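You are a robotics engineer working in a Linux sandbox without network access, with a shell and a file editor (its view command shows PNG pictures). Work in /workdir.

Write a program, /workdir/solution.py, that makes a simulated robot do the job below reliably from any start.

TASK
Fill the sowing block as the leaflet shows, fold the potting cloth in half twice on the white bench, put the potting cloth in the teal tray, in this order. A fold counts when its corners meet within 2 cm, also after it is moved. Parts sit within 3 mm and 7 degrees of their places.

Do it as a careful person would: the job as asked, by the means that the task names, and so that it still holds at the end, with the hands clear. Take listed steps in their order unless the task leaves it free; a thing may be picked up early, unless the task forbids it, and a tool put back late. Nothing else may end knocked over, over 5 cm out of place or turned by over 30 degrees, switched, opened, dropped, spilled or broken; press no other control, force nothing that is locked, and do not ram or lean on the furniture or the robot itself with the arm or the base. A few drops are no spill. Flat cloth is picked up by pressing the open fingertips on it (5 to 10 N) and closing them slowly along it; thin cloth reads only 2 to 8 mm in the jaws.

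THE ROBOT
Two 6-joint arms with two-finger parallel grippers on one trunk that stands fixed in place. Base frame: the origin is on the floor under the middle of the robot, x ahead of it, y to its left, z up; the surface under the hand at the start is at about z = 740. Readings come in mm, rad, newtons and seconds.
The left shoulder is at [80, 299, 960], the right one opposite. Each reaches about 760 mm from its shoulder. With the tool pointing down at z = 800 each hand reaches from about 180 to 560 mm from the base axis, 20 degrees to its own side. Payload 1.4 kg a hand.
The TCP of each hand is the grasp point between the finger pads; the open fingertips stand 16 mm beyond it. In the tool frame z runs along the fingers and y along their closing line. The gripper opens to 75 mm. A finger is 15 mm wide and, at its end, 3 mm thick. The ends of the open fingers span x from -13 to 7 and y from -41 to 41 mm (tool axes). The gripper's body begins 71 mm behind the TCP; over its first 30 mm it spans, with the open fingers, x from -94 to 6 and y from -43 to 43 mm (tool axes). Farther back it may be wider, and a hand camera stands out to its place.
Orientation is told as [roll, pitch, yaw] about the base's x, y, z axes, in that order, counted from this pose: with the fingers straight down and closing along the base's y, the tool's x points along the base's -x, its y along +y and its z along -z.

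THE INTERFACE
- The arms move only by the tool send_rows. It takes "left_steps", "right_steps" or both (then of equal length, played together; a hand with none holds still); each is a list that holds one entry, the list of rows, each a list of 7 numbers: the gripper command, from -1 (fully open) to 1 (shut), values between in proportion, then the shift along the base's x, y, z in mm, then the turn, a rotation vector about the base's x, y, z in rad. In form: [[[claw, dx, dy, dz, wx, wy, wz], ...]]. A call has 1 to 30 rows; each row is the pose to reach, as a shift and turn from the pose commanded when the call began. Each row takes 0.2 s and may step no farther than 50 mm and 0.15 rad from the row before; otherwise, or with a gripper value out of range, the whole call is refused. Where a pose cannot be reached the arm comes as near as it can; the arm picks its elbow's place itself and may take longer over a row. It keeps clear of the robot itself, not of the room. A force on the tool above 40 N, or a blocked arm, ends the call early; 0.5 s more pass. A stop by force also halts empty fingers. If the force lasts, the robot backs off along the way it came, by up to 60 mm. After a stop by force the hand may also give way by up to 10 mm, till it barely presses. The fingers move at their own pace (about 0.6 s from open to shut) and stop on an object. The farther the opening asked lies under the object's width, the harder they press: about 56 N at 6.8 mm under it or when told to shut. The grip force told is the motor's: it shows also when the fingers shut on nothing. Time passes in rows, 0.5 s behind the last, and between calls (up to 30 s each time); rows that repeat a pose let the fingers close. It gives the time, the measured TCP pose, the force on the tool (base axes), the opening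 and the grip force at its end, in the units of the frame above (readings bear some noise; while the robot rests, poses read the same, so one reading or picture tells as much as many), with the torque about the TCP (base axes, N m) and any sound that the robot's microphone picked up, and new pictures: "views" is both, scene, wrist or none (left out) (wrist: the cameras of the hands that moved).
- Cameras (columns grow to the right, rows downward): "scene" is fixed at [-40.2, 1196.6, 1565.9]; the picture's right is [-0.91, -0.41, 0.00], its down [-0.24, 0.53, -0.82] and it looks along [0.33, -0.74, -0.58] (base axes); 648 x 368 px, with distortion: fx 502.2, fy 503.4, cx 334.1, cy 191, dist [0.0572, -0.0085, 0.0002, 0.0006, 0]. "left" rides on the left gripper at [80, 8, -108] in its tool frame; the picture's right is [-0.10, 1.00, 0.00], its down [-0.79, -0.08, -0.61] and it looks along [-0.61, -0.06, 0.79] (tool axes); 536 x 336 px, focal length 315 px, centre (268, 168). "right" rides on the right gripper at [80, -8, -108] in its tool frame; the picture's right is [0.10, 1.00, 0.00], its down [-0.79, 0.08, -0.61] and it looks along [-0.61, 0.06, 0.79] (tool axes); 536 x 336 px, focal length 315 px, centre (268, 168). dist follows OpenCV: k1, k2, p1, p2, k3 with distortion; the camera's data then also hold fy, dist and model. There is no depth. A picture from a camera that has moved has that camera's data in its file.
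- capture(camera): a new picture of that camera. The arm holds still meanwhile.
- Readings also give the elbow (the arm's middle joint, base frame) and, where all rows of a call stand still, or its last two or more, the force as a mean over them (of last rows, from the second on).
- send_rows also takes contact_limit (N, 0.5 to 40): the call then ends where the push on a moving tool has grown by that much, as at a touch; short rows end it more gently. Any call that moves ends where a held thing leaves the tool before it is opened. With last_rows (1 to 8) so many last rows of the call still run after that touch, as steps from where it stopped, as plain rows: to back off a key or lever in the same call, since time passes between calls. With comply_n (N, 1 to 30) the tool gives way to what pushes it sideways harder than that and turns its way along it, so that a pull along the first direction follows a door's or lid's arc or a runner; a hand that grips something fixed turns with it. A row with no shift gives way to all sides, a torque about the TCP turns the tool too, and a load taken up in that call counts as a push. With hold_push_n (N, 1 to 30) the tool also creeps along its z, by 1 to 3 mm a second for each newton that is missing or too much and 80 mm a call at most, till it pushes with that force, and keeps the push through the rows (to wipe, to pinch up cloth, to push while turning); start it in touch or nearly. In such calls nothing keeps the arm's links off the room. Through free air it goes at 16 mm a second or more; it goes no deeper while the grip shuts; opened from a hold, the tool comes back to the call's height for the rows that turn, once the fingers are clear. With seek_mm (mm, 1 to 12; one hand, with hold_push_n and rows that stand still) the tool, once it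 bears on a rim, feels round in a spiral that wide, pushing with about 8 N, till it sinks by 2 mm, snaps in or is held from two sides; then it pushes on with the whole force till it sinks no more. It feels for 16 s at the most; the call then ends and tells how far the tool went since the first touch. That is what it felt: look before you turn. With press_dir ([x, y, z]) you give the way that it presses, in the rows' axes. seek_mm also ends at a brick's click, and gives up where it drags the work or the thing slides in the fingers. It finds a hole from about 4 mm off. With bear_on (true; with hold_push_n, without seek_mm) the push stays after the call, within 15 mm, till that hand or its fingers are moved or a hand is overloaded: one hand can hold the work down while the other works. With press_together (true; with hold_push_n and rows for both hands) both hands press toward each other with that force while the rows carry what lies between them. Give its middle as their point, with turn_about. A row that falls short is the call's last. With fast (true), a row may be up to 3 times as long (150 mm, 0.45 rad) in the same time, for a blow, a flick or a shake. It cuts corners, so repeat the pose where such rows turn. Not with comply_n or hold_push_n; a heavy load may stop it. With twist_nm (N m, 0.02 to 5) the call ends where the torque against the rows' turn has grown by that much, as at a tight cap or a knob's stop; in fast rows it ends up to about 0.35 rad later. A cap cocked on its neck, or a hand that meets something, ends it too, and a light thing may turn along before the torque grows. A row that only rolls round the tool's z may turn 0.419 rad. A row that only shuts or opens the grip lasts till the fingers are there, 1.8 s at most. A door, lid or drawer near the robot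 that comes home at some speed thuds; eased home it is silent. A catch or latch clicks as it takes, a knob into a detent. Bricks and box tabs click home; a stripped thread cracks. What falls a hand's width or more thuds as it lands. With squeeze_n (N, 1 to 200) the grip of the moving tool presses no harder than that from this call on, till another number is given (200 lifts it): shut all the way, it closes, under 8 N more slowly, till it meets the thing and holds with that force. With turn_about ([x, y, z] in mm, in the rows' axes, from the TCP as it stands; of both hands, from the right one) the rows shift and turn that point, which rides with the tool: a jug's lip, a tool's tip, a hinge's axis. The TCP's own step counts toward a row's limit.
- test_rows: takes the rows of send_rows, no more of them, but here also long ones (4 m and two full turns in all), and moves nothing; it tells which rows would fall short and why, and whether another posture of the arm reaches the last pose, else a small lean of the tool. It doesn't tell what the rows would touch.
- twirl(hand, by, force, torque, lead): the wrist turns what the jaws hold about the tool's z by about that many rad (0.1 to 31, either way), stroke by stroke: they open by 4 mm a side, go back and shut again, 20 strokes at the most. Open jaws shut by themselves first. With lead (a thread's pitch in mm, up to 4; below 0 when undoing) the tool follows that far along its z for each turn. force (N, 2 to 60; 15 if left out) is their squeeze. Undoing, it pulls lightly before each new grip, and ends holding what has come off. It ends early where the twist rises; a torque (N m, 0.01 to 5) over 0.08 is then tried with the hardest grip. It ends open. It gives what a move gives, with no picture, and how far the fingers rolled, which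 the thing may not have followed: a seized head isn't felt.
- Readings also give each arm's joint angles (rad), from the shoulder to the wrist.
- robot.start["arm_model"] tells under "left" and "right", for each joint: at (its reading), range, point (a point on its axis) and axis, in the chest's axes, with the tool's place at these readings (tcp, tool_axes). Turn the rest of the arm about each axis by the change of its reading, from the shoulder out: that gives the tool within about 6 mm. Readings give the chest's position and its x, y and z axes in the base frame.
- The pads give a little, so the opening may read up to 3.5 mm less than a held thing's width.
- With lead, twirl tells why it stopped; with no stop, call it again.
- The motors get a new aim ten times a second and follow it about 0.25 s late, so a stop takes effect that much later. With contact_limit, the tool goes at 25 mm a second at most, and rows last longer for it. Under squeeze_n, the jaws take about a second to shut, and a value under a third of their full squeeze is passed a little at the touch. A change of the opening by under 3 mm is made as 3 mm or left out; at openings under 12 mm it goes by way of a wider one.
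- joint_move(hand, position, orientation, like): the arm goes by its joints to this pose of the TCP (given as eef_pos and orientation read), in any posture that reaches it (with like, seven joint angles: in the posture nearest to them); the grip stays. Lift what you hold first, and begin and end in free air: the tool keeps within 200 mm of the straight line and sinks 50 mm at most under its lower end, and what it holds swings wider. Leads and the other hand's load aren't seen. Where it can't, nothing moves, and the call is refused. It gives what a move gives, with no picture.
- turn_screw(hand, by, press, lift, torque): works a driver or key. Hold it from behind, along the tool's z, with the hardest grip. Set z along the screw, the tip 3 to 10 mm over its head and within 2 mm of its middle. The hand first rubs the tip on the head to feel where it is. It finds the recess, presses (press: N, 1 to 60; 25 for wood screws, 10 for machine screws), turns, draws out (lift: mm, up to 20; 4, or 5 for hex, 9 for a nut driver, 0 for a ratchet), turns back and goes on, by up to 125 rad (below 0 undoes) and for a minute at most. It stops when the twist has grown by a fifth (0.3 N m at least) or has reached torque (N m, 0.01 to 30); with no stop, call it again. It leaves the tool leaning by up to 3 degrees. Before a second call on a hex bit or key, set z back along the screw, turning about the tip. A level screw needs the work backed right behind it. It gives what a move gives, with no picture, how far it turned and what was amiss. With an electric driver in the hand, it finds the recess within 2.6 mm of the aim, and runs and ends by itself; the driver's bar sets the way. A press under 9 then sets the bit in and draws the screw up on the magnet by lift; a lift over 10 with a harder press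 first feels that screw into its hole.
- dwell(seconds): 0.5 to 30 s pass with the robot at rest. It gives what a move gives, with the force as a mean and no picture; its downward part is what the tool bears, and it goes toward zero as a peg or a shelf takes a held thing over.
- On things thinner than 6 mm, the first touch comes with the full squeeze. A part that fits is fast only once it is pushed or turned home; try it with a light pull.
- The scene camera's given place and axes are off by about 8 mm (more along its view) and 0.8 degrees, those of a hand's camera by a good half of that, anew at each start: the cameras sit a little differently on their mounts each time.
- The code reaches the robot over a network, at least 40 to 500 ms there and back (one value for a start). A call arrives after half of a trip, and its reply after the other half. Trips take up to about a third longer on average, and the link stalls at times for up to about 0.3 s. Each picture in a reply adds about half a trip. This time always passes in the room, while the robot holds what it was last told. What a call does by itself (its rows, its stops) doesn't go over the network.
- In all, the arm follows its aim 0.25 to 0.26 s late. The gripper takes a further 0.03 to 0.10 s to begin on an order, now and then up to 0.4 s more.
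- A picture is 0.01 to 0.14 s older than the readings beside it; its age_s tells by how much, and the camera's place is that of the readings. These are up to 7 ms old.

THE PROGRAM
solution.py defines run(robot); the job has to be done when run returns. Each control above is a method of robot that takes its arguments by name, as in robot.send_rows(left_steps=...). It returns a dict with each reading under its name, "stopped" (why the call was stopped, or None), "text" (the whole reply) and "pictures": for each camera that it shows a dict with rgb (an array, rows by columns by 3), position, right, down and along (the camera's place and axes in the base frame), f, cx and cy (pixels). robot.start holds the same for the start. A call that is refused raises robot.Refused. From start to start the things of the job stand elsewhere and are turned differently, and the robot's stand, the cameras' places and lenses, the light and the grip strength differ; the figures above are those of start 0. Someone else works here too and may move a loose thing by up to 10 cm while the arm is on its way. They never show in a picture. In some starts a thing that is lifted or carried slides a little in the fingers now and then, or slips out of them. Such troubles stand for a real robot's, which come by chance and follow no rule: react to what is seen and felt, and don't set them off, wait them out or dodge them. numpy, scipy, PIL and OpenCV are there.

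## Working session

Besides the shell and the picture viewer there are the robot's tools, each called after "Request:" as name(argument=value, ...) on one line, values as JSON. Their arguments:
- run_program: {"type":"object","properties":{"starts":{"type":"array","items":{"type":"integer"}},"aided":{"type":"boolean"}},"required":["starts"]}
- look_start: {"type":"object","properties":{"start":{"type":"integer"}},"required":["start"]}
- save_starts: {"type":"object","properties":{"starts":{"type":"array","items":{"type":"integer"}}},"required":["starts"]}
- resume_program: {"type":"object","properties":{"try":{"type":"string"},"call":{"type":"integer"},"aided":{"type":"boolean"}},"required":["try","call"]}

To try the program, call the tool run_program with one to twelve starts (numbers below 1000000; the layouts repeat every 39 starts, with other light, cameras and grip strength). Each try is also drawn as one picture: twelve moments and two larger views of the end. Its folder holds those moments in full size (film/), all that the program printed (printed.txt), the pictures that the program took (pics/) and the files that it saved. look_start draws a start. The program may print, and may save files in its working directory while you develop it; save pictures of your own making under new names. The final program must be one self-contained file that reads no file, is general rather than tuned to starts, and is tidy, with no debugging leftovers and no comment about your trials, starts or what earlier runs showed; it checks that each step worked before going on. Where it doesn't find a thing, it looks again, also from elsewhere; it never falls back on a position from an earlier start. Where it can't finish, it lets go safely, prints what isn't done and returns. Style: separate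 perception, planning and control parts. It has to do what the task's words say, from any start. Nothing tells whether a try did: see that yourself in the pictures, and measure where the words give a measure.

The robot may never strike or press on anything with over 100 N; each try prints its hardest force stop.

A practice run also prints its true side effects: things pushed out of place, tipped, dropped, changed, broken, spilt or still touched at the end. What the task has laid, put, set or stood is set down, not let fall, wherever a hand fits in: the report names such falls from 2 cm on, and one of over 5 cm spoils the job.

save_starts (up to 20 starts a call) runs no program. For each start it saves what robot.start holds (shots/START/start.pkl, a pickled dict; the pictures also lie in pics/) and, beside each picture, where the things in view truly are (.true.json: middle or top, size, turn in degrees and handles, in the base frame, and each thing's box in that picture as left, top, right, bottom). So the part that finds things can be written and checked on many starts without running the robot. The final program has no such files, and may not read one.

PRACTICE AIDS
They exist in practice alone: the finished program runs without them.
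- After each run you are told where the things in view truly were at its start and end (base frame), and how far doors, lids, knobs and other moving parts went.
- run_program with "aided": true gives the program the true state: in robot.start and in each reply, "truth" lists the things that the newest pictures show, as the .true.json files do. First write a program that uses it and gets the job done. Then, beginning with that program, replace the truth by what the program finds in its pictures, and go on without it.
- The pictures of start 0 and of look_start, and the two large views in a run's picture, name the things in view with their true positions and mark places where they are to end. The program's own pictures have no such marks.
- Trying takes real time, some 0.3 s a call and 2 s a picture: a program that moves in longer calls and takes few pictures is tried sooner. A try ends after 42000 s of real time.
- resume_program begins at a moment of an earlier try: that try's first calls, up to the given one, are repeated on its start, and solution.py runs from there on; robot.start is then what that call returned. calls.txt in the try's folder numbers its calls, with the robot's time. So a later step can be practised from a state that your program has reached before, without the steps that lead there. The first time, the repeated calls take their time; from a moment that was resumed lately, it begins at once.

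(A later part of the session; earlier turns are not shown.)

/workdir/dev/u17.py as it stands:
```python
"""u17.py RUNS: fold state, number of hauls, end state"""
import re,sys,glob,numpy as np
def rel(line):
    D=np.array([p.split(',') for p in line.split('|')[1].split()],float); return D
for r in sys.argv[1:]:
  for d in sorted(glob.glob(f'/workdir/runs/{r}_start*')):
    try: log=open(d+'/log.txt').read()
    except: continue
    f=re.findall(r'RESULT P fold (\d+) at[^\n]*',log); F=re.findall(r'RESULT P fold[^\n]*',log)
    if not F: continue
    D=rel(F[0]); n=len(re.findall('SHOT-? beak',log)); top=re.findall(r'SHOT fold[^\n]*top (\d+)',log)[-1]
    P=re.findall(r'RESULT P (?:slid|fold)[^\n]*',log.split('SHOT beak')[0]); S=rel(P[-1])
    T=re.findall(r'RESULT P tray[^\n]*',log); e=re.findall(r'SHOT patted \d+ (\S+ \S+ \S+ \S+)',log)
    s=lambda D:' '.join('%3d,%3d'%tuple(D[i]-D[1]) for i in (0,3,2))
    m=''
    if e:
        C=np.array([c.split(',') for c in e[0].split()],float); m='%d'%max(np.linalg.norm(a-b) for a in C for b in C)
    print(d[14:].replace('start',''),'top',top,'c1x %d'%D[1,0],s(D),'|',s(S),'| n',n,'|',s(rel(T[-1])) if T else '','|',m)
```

Request:
run_program(starts=[425,426,427,439,440,441,442,443,444,445,446,447], aided=true)

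```text
start 425: the program ran to its end; ended at 1088 s after 666 calls; force stops 0; side effects: none; picture: runs/140_start425/film.png
truly, at the start (base frame, mm): sowing block middle [615.0, 282.0, 754.0], turned -87.0 degrees; red seed tube middle [407.0, 166.0, 769.0], turned -108.0 degrees; yellow seed tube middle [448.0, 335.0, 769.0], turned 117.0 degrees; blue seed tube middle [468.0, 280.0, 769.0], turned -165.0 degrees; green seed tube middle [422.0, 436.0, 769.0], turned -95.0 degrees; purple seed tube middle [387.0, 318.0, 769.0], turned -21.0 degrees; soil tamper middle [352.0, 211.0, 775.0], turned 78.0 degrees; dust blower middle [475.0, 445.0, 782.0], turned 37.0 degrees; leaf brush middle [506.0, 138.0, 781.0], turned 80.0 degrees; dropper bottle middle [452.0, 113.0, 780.0], turned 25.0 degrees; seedling dibber middle [455.0, 224.0, 784.0], turned 104.0 degrees; potting cloth middle [503.0, -106.0, 741.0], its own corners [[317.0, 51.0, 742.0], [338.0, -272.0, 741.0], [680.0, -256.0, 741.0], [659.0, 67.0, 741.0]], 100% lying open; white bench top [648.0, -50.0, 740.0], turned -90.0 degrees
truly, at the end (base frame, mm): sowing block middle [615.0, 282.0, 754.0], turned -87.0 degrees; red seed tube middle [639.0, 384.0, 779.0], turned -88.0 degrees; yellow seed tube middle [643.0, 334.0, 779.0], turned 106.0 degrees; blue seed tube middle [645.0, 284.0, 779.0], turned -164.0 degrees; green seed tube middle [649.0, 232.0, 779.0], turned -103.0 degrees; purple seed tube middle [650.0, 182.0, 779.0], turned -26.0 degrees; soil tamper middle [579.0, 382.0, 785.0], turned 151.0 degrees; dust blower middle [583.0, 331.0, 792.0], turned 21.0 degrees; leaf brush middle [586.0, 281.0, 791.0], turned 37.0 degrees; dropper bottle middle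 [589.0, 230.0, 790.0], turned -47.0 degrees; seedling dibber middle [590.0, 178.0, 794.0], turned 102.0 degrees; potting cloth middle [639.0, -398.0, 749.0], its own corners [[574.0, -304.0, 758.0], [582.0, -309.0, 745.0], [581.0, -305.0, 747.0], [581.0, -303.0, 758.0]], 27% lying open; teal tray top [642.0, -395.0, 744.0], turned -97.0 degrees
Done: the block is filled, and the cloth lies in the tray, folded twice.

start 426: the program ran to its end; ended at 1158 s after 687 calls; force stops 0; side effects: none; picture: runs/140_start426/film.png
truly, at the start (base frame, mm): sowing block middle [524.0, 271.0, 754.0], turned -84.0 degrees; red seed tube middle [383.0, 399.0, 769.0], turned -159.0 degrees; yellow seed tube middle [320.0, 288.0, 769.0], turned 5.0 degrees; blue seed tube middle [409.0, 105.0, 769.0], turned -79.0 degrees; purple seed tube middle [233.0, 201.0, 769.0], turned 11.0 degrees; soil tamper middle [316.0, 351.0, 775.0], turned -52.0 degrees; dust blower middle [383.0, 463.0, 782.0], turned -12.0 degrees; leaf brush middle [327.0, 168.0, 781.0], turned 36.0 degrees; dropper bottle middle [381.0, 204.0, 780.0], turned 161.0 degrees; seedling dibber middle [255.0, 285.0, 784.0], turned -66.0 degrees; potting cloth middle [371.0, -94.0, 741.0], its own corners [[182.0, 59.0, 742.0], [209.0, -263.0, 741.0], [551.0, -241.0, 741.0], [524.0, 82.0, 741.0]], 100% lying open; white bench top [498.0, -50.0, 740.0], turned -90.0 degrees; sowing leaflet middle [720.0, 267.0, 873.0], turned -87.0 degrees
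truly, at the end (base frame, mm): sowing block middle [524.0, 271.0, 754.0], turned -84.0 degrees; red seed tube middle [543.0, 377.0, 779.0], turned -117.0 degrees; yellow seed tube middle [549.0, 326.0, 779.0], turned 115.0 degrees; blue seed tube middle [554.0, 274.0, 779.0], turned -53.0 degrees; soil tamper middle [483.0, 370.0, 785.0], turned -23.0 degrees; potting cloth middle [342.0, -421.0, 749.0], its own corners [[248.0, -362.0, 758.0], [255.0, -363.0, 745.0], [253.0, -356.0, 746.0], [252.0, -358.0, 758.0]], 27% lying open; white bench top [498.0, -50.0, 740.0], turned -90.0 degrees; teal tray top [344.0, -428.0, 744.0], turned -83.0 degrees; teal tray middle [344.0, -428.0, 752.0], turned -83.0 degrees; black point tile middle [201.0, 856.0, 766.0], turned -90.0 degrees; green pound tile middle [201.0, 917.0, 766.0], turned -96.0 degrees
Done: the block is filled, and the cloth lies in the tray, folded twice.

start 427: the program ran to its end; ended at 1284 s after 624 calls; force stops 0; side effects: none; picture: runs/140_start427/film.png
truly, at the start (base frame, mm): sowing block middle [576.0, 251.0, 754.0], turned -100.0 degrees; red seed tube middle [450.0, 265.0, 769.0], turned 115.0 degrees; yellow seed tube middle [321.0, 118.0, 769.0], turned -106.0 degrees; blue seed tube middle [338.0, 189.0, 769.0], turned -131.0 degrees; green seed tube middle [401.0, 112.0, 769.0], turned 33.0 degrees; purple seed tube middle [263.0, 215.0, 769.0], turned -99.0 degrees; soil tamper middle [563.0, 439.0, 775.0], turned 41.0 degrees; dust blower middle [442.0, 178.0, 782.0], turned 168.0 degrees; leaf brush middle [391.0, 241.0, 781.0], turned 97.0 degrees; dropper bottle middle [444.0, 347.0, 780.0], turned -24.0 degrees; seedling dibber middle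 [355.0, 326.0, 784.0], turned 140.0 degrees; potting cloth middle [446.0, -93.0, 741.0], its own corners [[258.0, 62.0, 742.0], [282.0, -261.0, 741.0], [625.0, -242.0, 741.0], [601.0, 81.0, 741.0]], 100% lying open; white bench top [548.0, -50.0, 740.0], turned -90.0 degrees
truly, at the end (base frame, mm): sowing block middle [576.0, 251.0, 754.0], turned -100.0 degrees; green seed tube middle [598.0, 196.0, 779.0], turned 51.0 degrees; purple seed tube middle [588.0, 145.0, 779.0], turned -42.0 degrees; leaf brush middle [546.0, 256.0, 791.0], turned 171.0 degrees; dropper bottle middle [539.0, 206.0, 790.0], turned 28.0 degrees; seedling dibber middle [528.0, 157.0, 794.0], turned 118.0 degrees; potting cloth middle [521.0, -426.0, 749.0], its own corners [[418.0, -395.0, 757.0], [419.0, -405.0, 745.0], [414.0, -399.0, 747.0], [414.0, -393.0, 754.0]], 27% lying open; teal tray top [513.0, -425.0, 744.0], turned -58.0 degrees; teal tray middle [513.0, -425.0, 752.0], turned -58.0 degrees
Done: the block is filled, and the cloth lies in the tray, folded twice.

start 439: the program ran to its end; ended at 1341 s after 673 calls; force stops 0; side effects: none; picture: runs/140_start439/film.png
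truly, at the start (base frame, mm): sowing block middle [654.0, 307.0, 754.0], turned -89.0 degrees; red seed tube middle [458.0, 360.0, 769.0], turned -51.0 degrees; yellow seed tube middle [438.0, 460.0, 769.0], turned 93.0 degrees; blue seed tube middle [549.0, 376.0, 769.0], turned 30.0 degrees; green seed tube middle [401.0, 335.0, 769.0], turned 91.0 degrees; purple seed tube middle [388.0, 422.0, 769.0], turned -106.0 degrees; soil tamper middle [553.0, 217.0, 775.0], turned -178.0 degrees; dust blower middle [352.0, 210.0, 782.0], turned 31.0 degrees; leaf brush middle [555.0, 131.0, 781.0], turned 130.0 degrees; dropper bottle middle [345.0, 124.0, 780.0], turned -105.0 degrees; seedling dibber middle [463.0, 202.0, 784.0], turned -110.0 degrees; potting cloth middle [584.0, -90.0, 741.0], its own corners [[400.0, 69.0, 742.0], [417.0, -254.0, 741.0], [760.0, -241.0, 741.0], [740.0, 78.0, 752.0]], 100% lying open; white bench top [648.0, -50.0, 740.0], turned -90.0 degrees; teal tray top [594.0, -419.0, 744.0], turned -84.0 degrees
truly, at the end (base frame, mm): sowing block middle [654.0, 307.0, 754.0], turned -89.0 degrees; red seed tube middle [681.0, 410.0, 779.0], turned -70.0 degrees; yellow seed tube middle [683.0, 358.0, 779.0], turned 66.0 degrees; blue seed tube middle [684.0, 307.0, 779.0], turned -9.0 degrees; green seed tube middle [684.0, 256.0, 779.0], turned 81.0 degrees; purple seed tube middle [685.0, 205.0, 779.0], turned -164.0 degrees; soil tamper middle [623.0, 407.0, 785.0], turned -158.0 degrees; dust blower middle [624.0, 358.0, 792.0], turned 53.0 degrees; leaf brush middle [623.0, 306.0, 791.0], turned 150.0 degrees; dropper bottle middle [625.0, 256.0, 790.0], turned -127.0 degrees; seedling dibber middle [625.0, 205.0, 794.0],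 turned -106.0 degrees; potting cloth middle [586.0, -426.0, 749.0], its own corners [[486.0, -377.0, 758.0], [494.0, -378.0, 745.0], [489.0, -373.0, 747.0], [489.0, -364.0, 750.0]], 27% lying open; white bench top [648.0, -50.0, 740.0], turned -90.0 degrees; teal tray top [594.0, -419.0, 744.0], turned -84.0 degrees; teal tray middle [594.0, -419.0, 752.0], turned -84.0 degrees
Done: the block is filled, and the cloth lies in the tray, folded twice.

start 440: the program ran to its end; ended at 1110 s after 632 calls; force stops 0; side effects: none; picture: runs/140_start440/film.png
truly, at the start (base frame, mm): sowing block middle [598.0, 336.0, 754.0], turned -72.0 degrees; red seed tube middle [437.0, 446.0, 769.0], turned 99.0 degrees; yellow seed tube middle [401.0, 359.0, 769.0], turned -3.0 degrees; blue seed tube middle [552.0, 142.0, 769.0], turned 13.0 degrees; green seed tube middle [464.0, 218.0, 769.0], turned -7.0 degrees; purple seed tube middle [344.0, 147.0, 769.0], turned 26.0 degrees; soil tamper middle [332.0, 318.0, 775.0], turned -93.0 degrees; dust blower middle [287.0, 375.0, 782.0], turned 103.0 degrees; leaf brush middle [390.0, 304.0, 781.0], turned -36.0 degrees; dropper bottle middle [473.0, 120.0, 780.0], turned 164.0 degrees; seedling dibber middle [300.0, 211.0, 784.0], turned 17.0 degrees; potting cloth middle [457.0, -96.0, 741.0], its own corners [[272.0, 62.0, 742.0], [291.0, -261.0, 741.0], [633.0, -247.0, 741.0], [614.0, 76.0, 741.0]], 100% lying open; white bench top [598.0, -50.0, 740.0], turned -90.0 degrees; teal tray top [582.0, -432.0, 744.0], turned -78.0 degrees
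truly, at the end (base frame, mm): sowing block middle [598.0, 336.0, 754.0], turned -72.0 degrees; red seed tube middle [597.0, 442.0, 779.0], turned 93.0 degrees; yellow seed tube middle [612.0, 394.0, 779.0], turned -43.0 degrees; blue seed tube middle [628.0, 345.0, 779.0], turned 36.0 degrees; green seed tube middle [643.0, 298.0, 779.0], turned 14.0 degrees; purple seed tube middle [659.0, 248.0, 779.0], turned 50.0 degrees; soil tamper middle [538.0, 424.0, 785.0], turned -33.0 degrees; dust blower middle [554.0, 376.0, 792.0], turned 153.0 degrees; leaf brush middle [570.0, 328.0, 791.0], turned -92.0 degrees; dropper bottle middle [586.0, 279.0, 790.0], turned 136.0 degrees; seedling dibber middle [600.0, 230.0, 794.0], turned 60.0 degrees; potting cloth middle [586.0, -426.0, 749.0], its own corners [[495.0, -359.0, 759.0], [502.0, -361.0, 745.0], [501.0, -357.0, 747.0], [502.0, -355.0, 757.0]], 26% lying open; white bench top [598.0, -50.0, 740.0], turned -90.0 degrees; teal tray top [582.0, -432.0, 744.0], turned -78.0 degrees; teal tray middle [582.0, -432.0, 752.0], turned -78.0 degrees
Done: the block is filled, and the cloth lies in the tray, folded twice.

start 441: the program ran to its end; ended at 1046 s after 610 calls; force stops 0; side effects: none; picture: runs/140_start441/film.png
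truly, at the start (base frame, mm): sowing block middle [676.0, 299.0, 754.0], turned -73.0 degrees; red seed tube middle [481.0, 439.0, 769.0], turned 110.0 degrees; yellow seed tube middle [379.0, 232.0, 769.0], turned 161.0 degrees; blue seed tube middle [474.0, 162.0, 769.0], turned 109.0 degrees; green seed tube middle [332.0, 110.0, 769.0], turned 102.0 degrees; purple seed tube middle [336.0, 291.0, 769.0], turned 71.0 degrees; soil tamper middle [529.0, 166.0, 775.0], turned 84.0 degrees; dust blower middle [478.0, 251.0, 782.0], turned -126.0 degrees; leaf brush middle [537.0, 346.0, 781.0], turned -121.0 degrees; dropper bottle middle [431.0, 111.0, 780.0], turned -172.0 degrees; seedling dibber middle [367.0, 346.0, 784.0], turned 129.0 degrees; potting cloth middle [532.0, -103.0, 741.0], its own corners [[341.0, 47.0, 742.0], [373.0, -275.0, 741.0], [714.0, -247.0, 741.0], [682.0, 75.0, 741.0]], 100% lying open; white bench top [648.0, -50.0, 740.0], turned -90.0 degrees; teal tray top [624.0, -404.0, 744.0], turned -89.0 degrees
truly, at the end (base frame, mm): sowing block middle [676.0, 299.0, 754.0], turned -73.0 degrees; blue seed tube middle [705.0, 308.0, 779.0], turned 139.0 degrees; dust blower middle [633.0, 339.0, 792.0], turned -116.0 degrees; leaf brush middle [647.0, 290.0, 791.0], turned -105.0 degrees; dropper bottle middle [663.0, 241.0, 790.0], turned -141.0 degrees; seedling dibber middle [676.0, 192.0, 794.0], turned 91.0 degrees; potting cloth middle [628.0, -404.0, 749.0], its own corners [[550.0, -323.0, 758.0], [553.0, -329.0, 745.0], [553.0, -323.0, 747.0], [555.0, -320.0, 757.0]], 26% lying open; teal tray top [624.0, -404.0, 744.0], turned -89.0 degrees; teal tray middle [624.0, -404.0, 752.0], turned -89.0 degrees
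Done: the block is filled, and the cloth lies in the tray, folded twice.

start 442: the program ran to its end; ended at 1281 s after 649 calls; force stops 0; side effects: none; picture: runs/140_start442/film.png
truly, at the start (base frame, mm): sowing block middle [623.0, 280.0, 754.0], turned -88.0 degrees; red seed tube middle [672.0, 474.0, 769.0], turned 107.0 degrees; yellow seed tube middle [474.0, 239.0, 769.0], turned 177.0 degrees; blue seed tube middle [526.0, 207.0, 769.0], turned 41.0 degrees; green seed tube middle [496.0, 316.0, 769.0], turned -158.0 degrees; purple seed tube middle [453.0, 480.0, 769.0], turned 36.0 degrees; soil tamper middle [341.0, 192.0, 775.0], turned -159.0 degrees; dust blower middle [434.0, 379.0, 782.0], turned -24.0 degrees; leaf brush middle [400.0, 163.0, 781.0], turned -118.0 degrees; dropper bottle middle [465.0, 160.0, 780.0], turned 138.0 degrees; seedling dibber middle [386.0, 468.0, 784.0], turned -163.0 degrees; potting cloth middle [562.0, -51.0, 741.0], its own corners [[371.0, 99.0, 742.0], [403.0, -223.0, 741.0], [744.0, -195.0, 741.0], [712.0, 127.0, 741.0]], 100% lying open; white bench top [648.0, 0.0, 740.0], turned -90.0 degrees; teal tray top [611.0, -352.0, 744.0], turned -95.0 degrees
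truly, at the end (base frame, mm): sowing block middle [623.0, 280.0, 754.0], turned -88.0 degrees; red seed tube middle [650.0, 382.0, 779.0], turned 89.0 degrees; yellow seed tube middle [653.0, 332.0, 779.0], turned 179.0 degrees; blue seed tube middle [654.0, 280.0, 779.0], turned 51.0 degrees; green seed tube middle [655.0, 230.0, 779.0], turned -157.0 degrees; purple seed tube middle [658.0, 178.0, 779.0], turned -1.0 degrees; soil tamper middle [589.0, 381.0, 785.0], turned -112.0 degrees; dust blower middle [592.0, 330.0, 792.0], turned -33.0 degrees; leaf brush middle [594.0, 279.0, 791.0], turned -159.0 degrees; dropper bottle middle [596.0, 228.0, 790.0], turned 89.0 degrees; seedling dibber middle [596.0, 178.0, 794.0], turned 157.0 degrees; potting cloth middle [606.0, -357.0, 749.0], its own corners [[531.0, -272.0, 757.0], [539.0, -276.0, 745.0], [537.0, -271.0, 747.0], [538.0, -269.0, 756.0]], 26% lying open; white bench top [648.0, 0.0, 740.0], turned -90.0 degrees; teal tray top [611.0, -352.0, 744.0], turned -95.0 degrees; teal tray middle [611.0, -352.0, 752.0], turned -95.0 degrees
Done: the block is filled, and the cloth lies in the tray, folded twice.

start 443: the program ran to its end; ended at 1305 s after 639 calls; force stops 0; side effects: none; picture: runs/140_start443/film.png
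truly, at the start (base frame, mm): sowing block middle [530.0, 310.0, 754.0], turned 97.0 degrees; red seed tube middle [489.0, 527.0, 769.0], turned -122.0 degrees; yellow seed tube middle [354.0, 434.0, 769.0], turned -107.0 degrees; blue seed tube middle [308.0, 383.0, 769.0], turned 69.0 degrees; green seed tube middle [312.0, 177.0, 769.0], turned -6.0 degrees; purple seed tube middle [419.0, 351.0, 769.0], turned -129.0 degrees; soil tamper middle [253.0, 380.0, 775.0], turned 117.0 degrees; dust blower middle [331.0, 310.0, 782.0], turned -11.0 degrees; leaf brush middle [412.0, 170.0, 781.0], turned -116.0 degrees; dropper bottle middle [250.0, 442.0, 780.0], turned 120.0 degrees; seedling dibber middle [274.0, 267.0, 784.0], turned 10.0 degrees; potting cloth middle [418.0, -33.0, 741.0], its own corners [[242.0, 135.0, 742.0], [243.0, -189.0, 741.0], [586.0, -194.0, 741.0], [585.0, 130.0, 741.0]], 100% lying open; white bench top [548.0, 0.0, 740.0], turned -90.0 degrees; teal tray top [448.0, -399.0, 744.0], turned -76.0 degrees; teal tray middle [448.0, -399.0, 752.0], turned -76.0 degrees
truly, at the end (base frame, mm): sowing block middle [531.0, 310.0, 754.0], turned 97.0 degrees; red seed tube middle [514.0, 205.0, 779.0], turned 168.0 degrees; yellow seed tube middle [508.0, 256.0, 779.0], turned -176.0 degrees; blue seed tube middle [501.0, 306.0, 779.0], turned 32.0 degrees; green seed tube middle [495.0, 358.0, 779.0], turned 98.0 degrees; leaf brush middle [560.0, 314.0, 791.0], turned -164.0 degrees; dropper bottle middle [555.0, 364.0, 790.0], turned 10.0 degrees; potting cloth middle [443.0, -402.0, 749.0], its own corners [[338.0, -356.0, 758.0], [345.0, -363.0, 745.0], [342.0, -360.0, 747.0], [345.0, -349.0, 756.0]], 27% lying open; teal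 tray top [448.0, -399.0, 744.0], turned -76.0 degrees; teal tray middle [448.0, -399.0, 752.0], turned -76.0 degrees; black point tile middle [251.0, 906.0, 766.0], turned -90.0 degrees
Done: the block is filled, and the cloth lies in the tray, folded twice.

start 444: the program ran to its end; ended at 1391 s after 772 calls; force stops 0; side effects: none; picture: runs/140_start444/film.png
truly, at the start (base frame, mm): sowing block middle [513.0, 250.0, 754.0], turned -90.0 degrees; red seed tube middle [448.0, 517.0, 769.0], turned -33.0 degrees; yellow seed tube middle [391.0, 391.0, 769.0], turned -57.0 degrees; blue seed tube middle [617.0, 228.0, 769.0], turned -140.0 degrees; green seed tube middle [418.0, 140.0, 769.0], turned -138.0 degrees; purple seed tube middle [312.0, 221.0, 769.0], turned 81.0 degrees; soil tamper middle [410.0, 314.0, 775.0], turned 74.0 degrees; dust blower middle [255.0, 264.0, 782.0], turned 180.0 degrees; leaf brush middle [313.0, 337.0, 781.0], turned 169.0 degrees; dropper bottle middle [365.0, 124.0, 780.0], turned -154.0 degrees; seedling dibber middle [234.0, 210.0, 784.0], turned 19.0 degrees; potting cloth middle [479.0, -70.0, 741.0], its own corners [[302.0, 97.0, 742.0], [305.0, -227.0, 741.0], [648.0, -230.0, 741.0], [645.0, 94.0, 741.0]], 100% lying open; white bench top [548.0, -50.0, 740.0], turned -90.0 degrees; teal tray top [489.0, -421.0, 744.0], turned -123.0 degrees
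truly, at the end (base frame, mm): sowing block middle [513.0, 250.0, 754.0], turned -90.0 degrees; green seed tube middle [543.0, 199.0, 779.0], turned 174.0 degrees; purple seed tube middle [544.0, 147.0, 779.0], turned 83.0 degrees; soil tamper middle [484.0, 352.0, 785.0], turned 122.0 degrees; seedling dibber middle [484.0, 147.0, 794.0], turned 87.0 degrees; potting cloth middle [480.0, -423.0, 750.0], its own corners [[435.0, -321.0, 758.0], [433.0, -326.0, 745.0], [431.0, -323.0, 747.0], [442.0, -322.0, 757.0]], 26% lying open; white bench top [548.0, -50.0, 740.0], turned -90.0 degrees; teal tray top [489.0, -421.0, 744.0], turned -123.0 degrees; teal tray middle [489.0, -421.0, 752.0], turned -123.0 degrees
Done: the block is filled, and the cloth lies in the tray, folded twice.

start 445: the program ran to its end; ended at 789 s after 474 calls; force stops 0; side effects: none; picture: runs/140_start445/film.png
truly, at the start (base frame, mm): sowing block middle [499.0, 247.0, 754.0], turned -96.0 degrees; red seed tube middle [197.0, 170.0, 769.0], turned -68.0 degrees; yellow seed tube middle [308.0, 392.0, 769.0], turned 50.0 degrees; blue seed tube middle [356.0, 390.0, 769.0], turned -172.0 degrees; green seed tube middle [210.0, 452.0, 769.0], turned -107.0 degrees; soil tamper middle [307.0, 143.0, 775.0], turned 129.0 degrees; dust blower middle [359.0, 301.0, 782.0], turned -43.0 degrees; leaf brush middle [221.0, 356.0, 781.0], turned 102.0 degrees; dropper bottle middle [277.0, 293.0, 780.0], turned -9.0 degrees; seedling dibber middle [312.0, 219.0, 784.0], turned -116.0 degrees; potting cloth middle [379.0, -95.0, 741.0], its own corners [[187.0, 54.0, 742.0], [221.0, -268.0, 741.0], [562.0, -238.0, 741.0], [528.0, 84.0, 741.0]], 100%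 lying open; white bench top [498.0, -50.0, 740.0], turned -90.0 degrees
truly, at the end (base frame, mm): sowing block middle [499.0, 247.0, 754.0], turned -96.0 degrees; red seed tube middle [540.0, 345.0, 779.0], turned -18.0 degrees; yellow seed tube middle [536.0, 294.0, 779.0], turned 69.0 degrees; soil tamper middle [482.0, 351.0, 785.0], turned -171.0 degrees; dust blower middle [476.0, 300.0, 792.0], turned -42.0 degrees; leaf brush middle [469.0, 249.0, 791.0], turned -55.0 degrees; dropper bottle middle [465.0, 199.0, 790.0], turned -110.0 degrees; seedling dibber middle [457.0, 149.0, 794.0], turned -109.0 degrees; potting cloth middle [379.0, -95.0, 741.0], its own corners [[187.0, 54.0, 742.0], [221.0, -268.0, 741.0], [562.0, -238.0, 741.0], [528.0, 84.0, 741.0]], 100% lying open; teal tray top [497.0, -458.0, 744.0], turned -101.0 degrees; teal tray middle [497.0, -458.0, 752.0], turned -101.0 degrees
Stopped: the potting cloth was not found. Not done: fold the cloth in half; fold it in half again; put the cloth in the teal tray; leave it folded there.

start 446: the program ran to its end; ended at 987 s after 619 calls; force stops 0; side effects: none; picture: runs/140_start446/film.png
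truly, at the start (base frame, mm): sowing block middle [620.0, 345.0, 754.0], turned -100.0 degrees; red seed tube middle [294.0, 320.0, 769.0], turned 41.0 degrees; yellow seed tube middle [381.0, 230.0, 769.0], turned -63.0 degrees; blue seed tube middle [484.0, 370.0, 769.0], turned -92.0 degrees; green seed tube middle [477.0, 245.0, 769.0], turned -123.0 degrees; purple seed tube middle [367.0, 401.0, 769.0], turned -76.0 degrees; soil tamper middle [497.0, 452.0, 775.0], turned 3.0 degrees; dust blower middle [426.0, 569.0, 782.0], turned 173.0 degrees; leaf brush middle [421.0, 389.0, 781.0], turned 39.0 degrees; dropper bottle middle [421.0, 513.0, 780.0], turned 159.0 degrees; seedling dibber middle [293.0, 245.0, 784.0], turned 176.0 degrees; potting cloth middle [510.0, 3.0, 741.0], its own corners [[342.0, 178.0, 742.0], [328.0, -145.0, 741.0], [670.0, -165.0, 741.0], [684.0, 158.0, 741.0]], 100% lying open; white bench top [598.0, 50.0, 740.0], turned -90.0 degrees; teal tray top [577.0, -361.0, 744.0], turned -120.0 degrees
truly, at the end (base frame, mm): sowing block middle [620.0, 345.0, 754.0], turned -100.0 degrees; red seed tube middle [669.0, 440.0, 779.0], turned 79.0 degrees; yellow seed tube middle [659.0, 390.0, 779.0], turned -62.0 degrees; blue seed tube middle [651.0, 340.0, 779.0], turned -87.0 degrees; green seed tube middle [642.0, 289.0, 779.0], turned -126.0 degrees; purple seed tube middle [632.0, 239.0, 779.0], turned -70.0 degrees; soil tamper middle [609.0, 450.0, 785.0], turned 20.0 degrees; dust blower middle [600.0, 402.0, 792.0], turned 127.0 degrees; leaf brush middle [590.0, 350.0, 791.0], turned 91.0 degrees; dropper bottle middle [582.0, 301.0, 790.0], turned 178.0 degrees; seedling dibber middle [572.0, 250.0, 794.0], turned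 -146.0 degrees; potting cloth middle [563.0, -360.0, 749.0], its own corners [[511.0, -259.0, 758.0], [516.0, -265.0, 745.0], [515.0, -261.0, 747.0], [515.0, -259.0, 757.0]], 27% lying open; white bench top [598.0, 50.0, 740.0], turned -90.0 degrees; teal tray top [577.0, -361.0, 744.0], turned -120.0 degrees; teal tray middle [577.0, -361.0, 752.0], turned -120.0 degrees
Done: the block is filled, and the cloth lies in the tray, folded twice.

start 447: the program ran to its end; ended at 1151 s after 641 calls; force stops 0; side effects: none; picture: runs/140_start447/film.png
truly, at the start (base frame, mm): sowing block middle [513.0, 250.0, 754.0], turned -90.0 degrees; red seed tube middle [353.0, 147.0, 769.0], turned -18.0 degrees; yellow seed tube middle [602.0, 287.0, 769.0], turned -15.0 degrees; blue seed tube middle [416.0, 215.0, 769.0], turned 100.0 degrees; green seed tube middle [319.0, 269.0, 769.0], turned -84.0 degrees; purple seed tube middle [530.0, 444.0, 769.0], turned 99.0 degrees; soil tamper middle [295.0, 418.0, 775.0], turned 34.0 degrees; dust blower middle [258.0, 311.0, 782.0], turned -8.0 degrees; leaf brush middle [334.0, 345.0, 781.0], turned 71.0 degrees; dropper bottle middle [402.0, 302.0, 780.0], turned 41.0 degrees; seedling dibber middle [299.0, 122.0, 784.0], turned -12.0 degrees; potting cloth middle [418.0, -92.0, 741.0], its own corners [[237.0, 71.0, 742.0], [248.0, -253.0, 741.0], [590.0, -248.0, 741.0], [580.0, 76.0, 741.0]], 100% lying open; white bench top [548.0, -50.0, 740.0], turned -90.0 degrees; sowing leaflet middle [744.0, 192.0, 873.0], turned -92.0 degrees
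truly, at the end (base frame, mm): sowing block middle [513.0, 250.0, 754.0], turned -90.0 degrees; red seed tube middle [544.0, 352.0, 779.0], turned 56.0 degrees; yellow seed tube middle [544.0, 301.0, 779.0], turned 47.0 degrees; blue seed tube middle [544.0, 250.0, 779.0], turned 107.0 degrees; green seed tube middle [544.0, 199.0, 779.0], turned -128.0 degrees; purple seed tube middle [542.0, 148.0, 779.0], turned 64.0 degrees; soil tamper middle [484.0, 351.0, 785.0], turned 34.0 degrees; dust blower middle [484.0, 301.0, 792.0], turned 48.0 degrees; leaf brush middle [483.0, 251.0, 791.0], turned -25.0 degrees; dropper bottle middle [483.0, 199.0, 790.0], turned 27.0 degrees; seedling dibber middle [483.0, 148.0, 794.0], turned 25.0 degrees; potting cloth middle [421.0, -446.0, 749.0], its own corners [[356.0, -353.0, 759.0], [361.0, -359.0, 745.0], [360.0, -354.0, 747.0], [361.0, -353.0, 757.0]], 27% lying open; white bench top [548.0, -50.0, 740.0], turned -90.0 degrees; teal tray top [428.0, -447.0, 744.0], turned -105.0 degrees; teal tray middle [428.0, -447.0, 752.0], turned -105.0 degrees
Done: the block is filled, and the cloth lies in the tray, folded twice.
```

```bash
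cd /workdir/dev; R=$(ls -d ../runs/*_start447 | tail -1 | cut -c9-11); python3 u17.py $R; for f in ../runs/${R}_start*/log.txt; do grep " bite " $f | awk '{printf "%s,%s ",$4,$5} END{printf "| "}'; done; echo; grep "TROUBLE\|SETBACK" ../runs/${R}_*/log.txt | cut -c13-150
```

```text
140_425 top 27 c1x 73   1,  5   3,  2   2,  3 |   0,  5   2,  2   2,  2 | n 1 |   1,  7   4,  1   3,  1 | 16
140_426 top 32 c1x 72   0,  2   4,  2   6,  1 |  -2,  5   3,  2   6,  1 | n 1 |   2,  5   6,  2   8,  1 | 14
140_427 top 42 c1x 59 -89,-87  15, -2   7,  3 | -97,-54  14, -3   7,  2 | n 1 |   9, -4  11, -1   7,  1 | 15
140_439 top 28 c1x 62   4,  4  16,  1   5,  4 |   2,  3  15,  0   5,  2 | n 1 |   2,  7  15,  3   6,  3 | 15
140_440 top 26 c1x 72  -2,  5   4,  1   4,  3 |  -2,  5   3,  0   3,  2 | n 1 |   0,  7   6,  0   4,  2 | 15
140_441 top 25 c1x 69   1,  3   6,  0   3,  3 |   4,  3   6,  0   5,  3 | n 1 |   5,  4  10, -1   6,  2 | 15
140_442 top 29 c1x 69  -2,  8   4,  4   3,  4 |  -1,  8   5,  3   4,  4 | n 1 |   1,  9   7,  3   5,  3 | 14
140_443 top 33 c1x 63   8,  0  13, -5   3,  2 |   7,  1  13, -5   3,  2 | n 1 |   5,  4  10, -5   4,  2 | 17
140_444 top 42 c1x 65   5, -5   9, -8   2,  4 |   4, -6   9, -8   2,  3 | n 1 |   4,  0   7, -7   2,  3 | 15
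140_446 top 35 c1x 70   2,  2   6,  0   3,  1 |   2,  3   5,  2   2,  3 | n 1 |   4,  7   6,  2   3,  2 | 15
140_447 top 29 c1x 72   2,  3   3,  0   4,  2 |   0,  3   2,  0   2,  2 | n 1 |   4,  6   5,  1   5,  2 | 16
-0.5,2.0 | 1.5,-6.7 -2.3,1.7 -1.7,2.8 1.4,-0.4 1.2,0.4 | 0.4,-1.2 | 1.4,3.4 -1.8,0.6 2.5,-0.5 0.5,1.7 | 1.4,0.8 -0.3,-0.6 | 0.7,-0.9 | 1.2,3.2 2.1,0.4 1.6,-0.5 0.0,-0.3 | -1.0,4.4 -1.2,0.6 -0.6,-0.4 | 1.3,-0.9 -1.0,-2.1 | | -1.6,5.1 -0.2,0.8 | -0.2,2.8 -1.6,0.2 -0.3,0.9 | 
start425/log.txt:[269 408s] TROUBLE the soil tamper is not where it was
start444/log.txt:[261 422s] TROUBLE the soil tamper is not where it was
start447/log.txt:[354 589s] TROUBLE the leaf brush does not go into its hole
```

```bash
cd /workdir; grep -n "search\|TROUBLE\|SETBACK" runs/140_start445/log.txt | head -20; cat src/76_watch.py
```

```text
218:[436 723s]   search teal tray (array([ 496.23, -457.63,   79.47]), np.float64(1.0), np.float64(2.2))
219:[445 738s]   search potting cloth (array([463.14,  -7.81,   9.46]), np.float64(0.0), np.float64(10.0))
220:[454 750s]   search potting cloth (array([475.06, -87.57,   2.23]), np.float64(0.0), np.float64(10.0))
221:[463 765s]   search potting cloth (array([492.66, -78.63, -93.21]), np.float64(0.05), np.float64(9.5))
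222:[472 782s]   search potting cloth (array([ 591.38, -292.31, -144.33]), np.float64(0.05), np.float64(9.5))
234:    cloth = self.search("potting cloth", find, apply(frame, outline.points * 1.15), [], 0.85)
235:  File "solution.py", line 2500, in search


class Watch:
    """Keeps track of the cloth, the tray and the bench's front edge with the right camera."""

    AREA = grid_of(np.arange(190, 760, 30), np.arange(-620, 200, 30), [BENCH])

    def __init__(self, workplace):
        self.workplace, self.body, self.arm = workplace, workplace.body, workplace.right
        self.edge, self.tray = TRUNK_HALF[0], None

    @property
    def site(self):
        return Site(self.edge, self.workplace.block, self.tray.frame @ pose_of((BENCH - Cloth.TOP) * UP))

    def chart(self, views, height=Cloth.TOP + 1):
        block = apply(self.workplace.block, Block.hull())
        return Chart([(view, self.workplace.usable(view) * view.free_of([block, *view.other])) for view in views], height)

    def look_over(self, points, count, taken=()):
        workplace, arm = self.workplace, self.arm
        workplace.park(workplace.left)
        postures = workplace.lookouts[arm].covering(points, 0.0, count, [view.joints for view in taken], steep=1.0)
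        return [workplace.look_from(arm, joints) for joints in shortest_tour(arm.joints, postures)]

    def search(self, name, find, points, views, needed):
        """Look till enough of an outline is seen: around where it was last, or else all over the bench."""
        for _ in range(4):
            views += self.look_over(points, 3, views)
            trace = find(views)
            say('  search',name,trace and (place_of(trace.frame)/[1,1,DEG],trace.seen,round(trace.misfit,1)))  # DEV
            if trace is not None and trace.seen >= needed:
                return trace
            points = self.AREA if trace is None else trace.points
        if trace is None or trace.seen < 0.5:
            raise Failure(f"the {name} was not found")
        return trace

    def find_tray(self, views=()):
        def find(views):
            chart = self.chart(views, Tray.RIM)
            return chart.find(chart.teal, Tray.OUTER, self.edge)

        self.tray = self.search("teal tray", find, self.AREA if self.tray is None else self.tray.points, list(views), 0.7)

    def find_cloth(self, *guesses):
        """The cloth, which is expected as one of these pairs of an outline and a frame."""
        def find(views):
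            chart = self.chart(views)
            traces = [chart.find(chart.cloth, outline, self.edge, None if outline is Cloth.OPEN else heading(frame[:3, 0]))
                      for outline, frame in guesses]
            return min(filter(None, traces), key=lambda trace: trace.misfit, default=None)

        outline, frame = guesses[0]
        cloth = self.search("potting cloth", find, apply(frame, outline.points * 1.15), [], 0.85)
        if cloth.misfit > 8:
            raise Failure("the cloth lies crumpled")
        return cloth

    def survey(self):
        """Find the edge and the tray; gives the open cloth."""
        views = self.look_over(self.AREA, 4)
        views += self.look_over(self.AREA[(self.AREA[:, 0] < 380) & (self.AREA[:, 1] > -400)], 2, views)
        self.edge = self.chart(views).front_edge()
        self.find_tray(views)
        chart = self.chart(views)
        cloth = chart.find(chart.cloth, Cloth.OPEN, self.edge)
        return self.find_cloth((Cloth.OPEN, frame_at([450, 0], 0) if cloth is None else cloth.frame))

    def touches_tray(self, cloth):
        return self.site.room(apply(cloth.frame, cloth.outline.points), ("tray",)).min() < 3

    def in_tray(self, cloth):
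        self.find_tray()
        return (np.abs(apply(np.linalg.inv(self.tray.frame), cloth.points)[:, :2]) < Tray.INNER + 12).all()

    def bite(self, arm, corner):
        """How far from the hem and the side a hand's inner fingertip presses, near the frame at the strip's open corner.

        What is not seen is not a number.
        """
        chart, outward = self.chart([self.body.look(arm)]), np.array([[-1, 0, 0], [0, 1, 0]])
        tips = apply(np.linalg.inv(corner) @ arm.pose, grid_of([0], [-arm.gap / 2, arm.gap / 2], [Hand.TIP]))
        borders = chart.borders(chart.cloth, apply(corner, [[0, -35, 0], [12, 0, 0]]), outward @ corner[:3, :3].T, 18)
        return borders - outward @ tips[tips[:, 0].argmax()]

    def far_end(self, frame):
        """The frame at the open corner of the strip's far end, which is expected near this one, seen past the holding hands."""
        chart = self.chart([self.body.look(arm) for arm in self.body.arms])
        end = chart.fit(chart.cloth, Cloth.END, frame @ pose_of([*-Cloth.END.half, 0]))
        say('  far end',np.round(end.offsets))  # DEV
        if np.isnan(end.offsets[:10].reshape(2, 5)).sum(1).max() > 3:
            return frame
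        hem, side = np.nan_to_num(end.offsets[[[3, 4], [5, 6]]]).mean(1)
        return end.frame @ pose_of([*Cloth.END.half + [hem, side], 0])

    def unmoved(self, arms, cloth):
        """Whether the hovering hands' cameras show the cloth where it was traced. Raised folds hide what is behind them."""
        normals, height = cloth.outline.normals @ cloth.frame[:3, :3].T, cloth.outline.height
        verdicts = []
        for view in map(self.body.look, arms):
            chart, rays = self.chart([view]), cloth.points - view.camera[:3, 3]
            hidden = np.maximum((rays * normals).sum(1, keepdims=True), 0) * height / -rays[:, 2:]
            inside, outside = cloth.points - (9 + height / 3) * normals, cloth.points + (12 + hidden) * normals
            wrong = np.r_[chart.at(chart.bare, inside) > 0.5, chart.at(chart.cloth, outside) > 0.8]
            verdicts.extend(wrong[chart.at(chart.seen, np.r_[inside, outside]) > 0.99])
        say('  unmoved',sum(verdicts),len(verdicts))  # DEV
        return sum(verdicts) < max(3, 0.15 * len(verdicts))
```

```bash
cd /workdir; cat src/28_seecloth.py; cat dev/off.py
```

```text
# ======================================================================================================
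# Perception: the bench from above, the cloth and the tray
# ======================================================================================================

class Chart:
    """Pictures laid onto a level plane: how much each spot looks like cloth, like the tray and like the bare bench.

    sights are pairs of a view and a mask of its usable pixels. Close and steep rays count most.
    """

    CELL = 2.0
    SPOTS = grid_of(np.arange(120, 860, CELL), np.arange(-720, 360, CELL)).reshape(370, 540, 2)

    def __init__(self, sights, height):
        spots = np.dstack([self.SPOTS, np.full(self.SPOTS.shape[:2], height)])
        total, weight = 0.0, 1e-12
        for view, usable in sights:
            pixels, rays = view.project(spots), view.camera[:3, 3] - spots
            share = (sample(usable, pixels) > 0.99) * (300 / np.linalg.norm(rays, axis=2))**6 * unit(rays)[..., 2]**12
            colours = np.dstack([soft(view.red, 0.05, 0.38), soft(-view.red, 0.1, 0.4),
                                 soft(np.hypot(view.red, view.blue), 0.16, 0.08) * soft(view.light, 0.2, 0.35)])
            total, weight = total + share[..., None] * sample(colours, pixels), weight + share
        self.cloth, self.teal, self.bare = cv2.split((total / weight[..., None]).astype(np.float32))
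        self.seen = (weight > 1e-7).astype(np.float32)

    def at(self, layer, points):
        return sample(layer, ((points[..., :2] - self.SPOTS[0, 0]) / self.CELL)[..., ::-1])

    def largest(self, mask):
        """The places of the mask's largest patch."""
        count, labels, stats, _ = cv2.connectedComponentsWithStats(cv2.morphologyEx(mask.astype(np.uint8), cv2.MORPH_OPEN, np.ones((3, 3))))
        return self.SPOTS[labels == 1 + stats[1:, cv2.CC_STAT_AREA].argmax()] if count > 1 else np.zeros((0, 2))

    def borders(self, layer, points, normals, reach=30):
        """How far out along its normal from each point the layer ends; not a number where that is not seen."""
        steps = np.arange(-reach, reach) + 0.5
        across = np.cross(normals, UP)[:, None, None] * np.array([-4, 0, 4])[:, None, None]
        lines = points[:, None, None] + normals[:, None, None] * steps[:, None] + across
        values, seen = self.at(layer, lines).mean(1), self.at(self.seen, lines).min(1) > 0.99
        first = ((values < 0.5) | ~seen).argmax(1)
        near = np.abs(np.arange(len(steps)) + 0.5 - first[:, None]) < 4
        offsets = first - 4 + (values * near).sum(1) - reach
        return np.where((first >= 4) & (seen | ~near).all(1), offsets, np.nan)

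    def fit(self, layer, outline, frame):
        """Move a level frame till the outline lies on the layer's border."""
        slopes = np.c_[outline.normals[:, :2], np.cross(outline.points, outline.normals)[:, 2] / 100]
        for reach in (50, 40, 30):
            offsets = self.borders(layer, apply(frame, outline.points), outline.normals @ frame[:3, :3].T, reach)
            known = ~np.isnan(offsets)
            step = least_squares(lambda step: np.r_[slopes[known] @ step - offsets[known], step / 20], np.zeros(3), loss="soft_l1", f_scale=2).x
            frame = frame @ pose_of([*step[:2], 0], about(2, step[2] / 100))
        return Trace(outline, frame, offsets - slopes @ step)

    def find(self, layer, outline, edge, yaw=None):
        """The outline fitted to the layer's largest patch on the bench, turned about as given or else as fits best."""
        places = self.largest((layer > 0.7) & (self.SPOTS[..., 0] > edge))
        if len(places) * self.CELL**2 < 6000:
            return None
        middle, _, angle = cv2.minAreaRect(places.astype(np.float32))
        yaws = angle * DEG + np.arange(4) * np.pi / 2
        if yaw is not None:
            yaws = [yaws[np.abs(wrap(yaws - yaw)).argmin()]]
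        return min((self.fit(layer, outline, frame_at(middle, turn)) for turn in yaws), key=lambda trace: trace.misfit)

    def front_edge(self):
        """The x of the bench's front edge, as far as the robot's trunk leaves it in sight."""
        band = np.abs(self.SPOTS[0, :, 1] + 150) < 350
        bare, seen = (layer[:, band].sum(1) for layer in (self.bare, self.seen * (1 - self.teal)))
        gain = np.cumsum(0.35 * seen - bare)[self.SPOTS[:, 0, 0] < 400]
        return max(self.SPOTS[gain.argmax(), 0, 0], TRUNK_HALF[0])


@dataclass
class Trace:
    """An outline where it was seen, with how far the border lies outside each of its stations."""

    outline: Outline
    frame: np.ndarray
    offsets: np.ndarray

    @property
    def seen(self):
        return np.mean(~np.isnan(self.offsets))

    @property
    def misfit(self):
        return np.mean(np.minimum(np.nan_to_num(np.abs(self.offsets), nan=10), 20))

    @property
    def stagger(self):
        """How far the layers of folded cloth are shifted, told by its length on the side of the corners and by its width."""
        sides = np.nan_to_num(self.offsets).reshape(4, 5)
        return max(abs((sides[1] + sides[3, ::-1])[:3].max()), 1.2 * (sides[0] + sides[2, ::-1])[1:4].max())

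    @property
    def points(self):
        return apply(self.frame, self.outline.points + self.outline.normals * np.nan_to_num(self.offsets)[:, None])
"""offline helpers: from off import *"""
import os,sys,glob,subprocess
_c=os.getcwd(); os.makedirs('/tmp/off',exist_ok=True); os.chdir('/tmp/off')
exec(''.join(open(f).read() for f in sorted(glob.glob('/workdir/src/*.py')))+open('/workdir/dev/devhead.py').read())
os.chdir(_c)
from common import load,truth,save,grid,label,up,calls
say=print
mark=lambda *a,**k:None
def rundir(n,s=None): return sorted(os.path.basename(d) for d in glob.glob(f'/workdir/runs/{int(n):03d}_start{"*" if s is None else s}'))
class Fake:
    def __init__(s,start): s.start=start
def replay(run):
    """-> workplace, views (each with .rgb,.n,.side,.truth)"""
    L=calls(run); W=Workplace(Fake(L[0][2])); W.fit_mounts(); T={}
    p=f'/workdir/runs/{run}/cal.pkl'
    if os.path.exists(p):
        c=pickle.load(open(p,'rb')); W.block=c['block']
        for a in W.body.arms:
            a.rig.mount=c['rigs'][a.side][1]
            if len(c['rigs'][a.side][0])==22: a.rig.errors=c['rigs'][a.side][0]
    V=[]
    for i,(n,k,r) in enumerate(L):
        if 'left_eef_pos' in r: W.body.read(r)
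        for t in r.get('truth',[]): T[t['name']]=t
        if n=='capture' and k['camera']!='scene':
            a=getattr(W,k['camera']); v=View(r['pictures'][a.side],a.rig,a.joints,a.gap); v.rgb=r['pictures'][a.side]['rgb']; v.n=i; v.side=a.side; v.truth=dict(T); V.append(v)
    W.T=T
    return W,V
def draw(v,pts=(),col=(0,255,255),k=1,im=None,mask=False):
    if im is None:
        im=v.rgb.copy()
        if mask: im[v.free<.5]=(im[v.free<.5]*[1.,.5,1.]+[40,0,40]).clip(0,255)
        im=up(im,k)
    if len(pts):
        for u in (v.project(np.array(pts))+.5)*k:
            if 0<=u[0]<im.shape[1] and 0<=u[1]<im.shape[0]: im[int(u[1]),int(u[0])]=col
    return im
def flip(im): return np.ascontiguousarray(im[::-1,::-1])
def blockpts(v,B): return apply(B,Block.outline(apply(np.linalg.inv(B),v.camera[:3,3]))[0])
```

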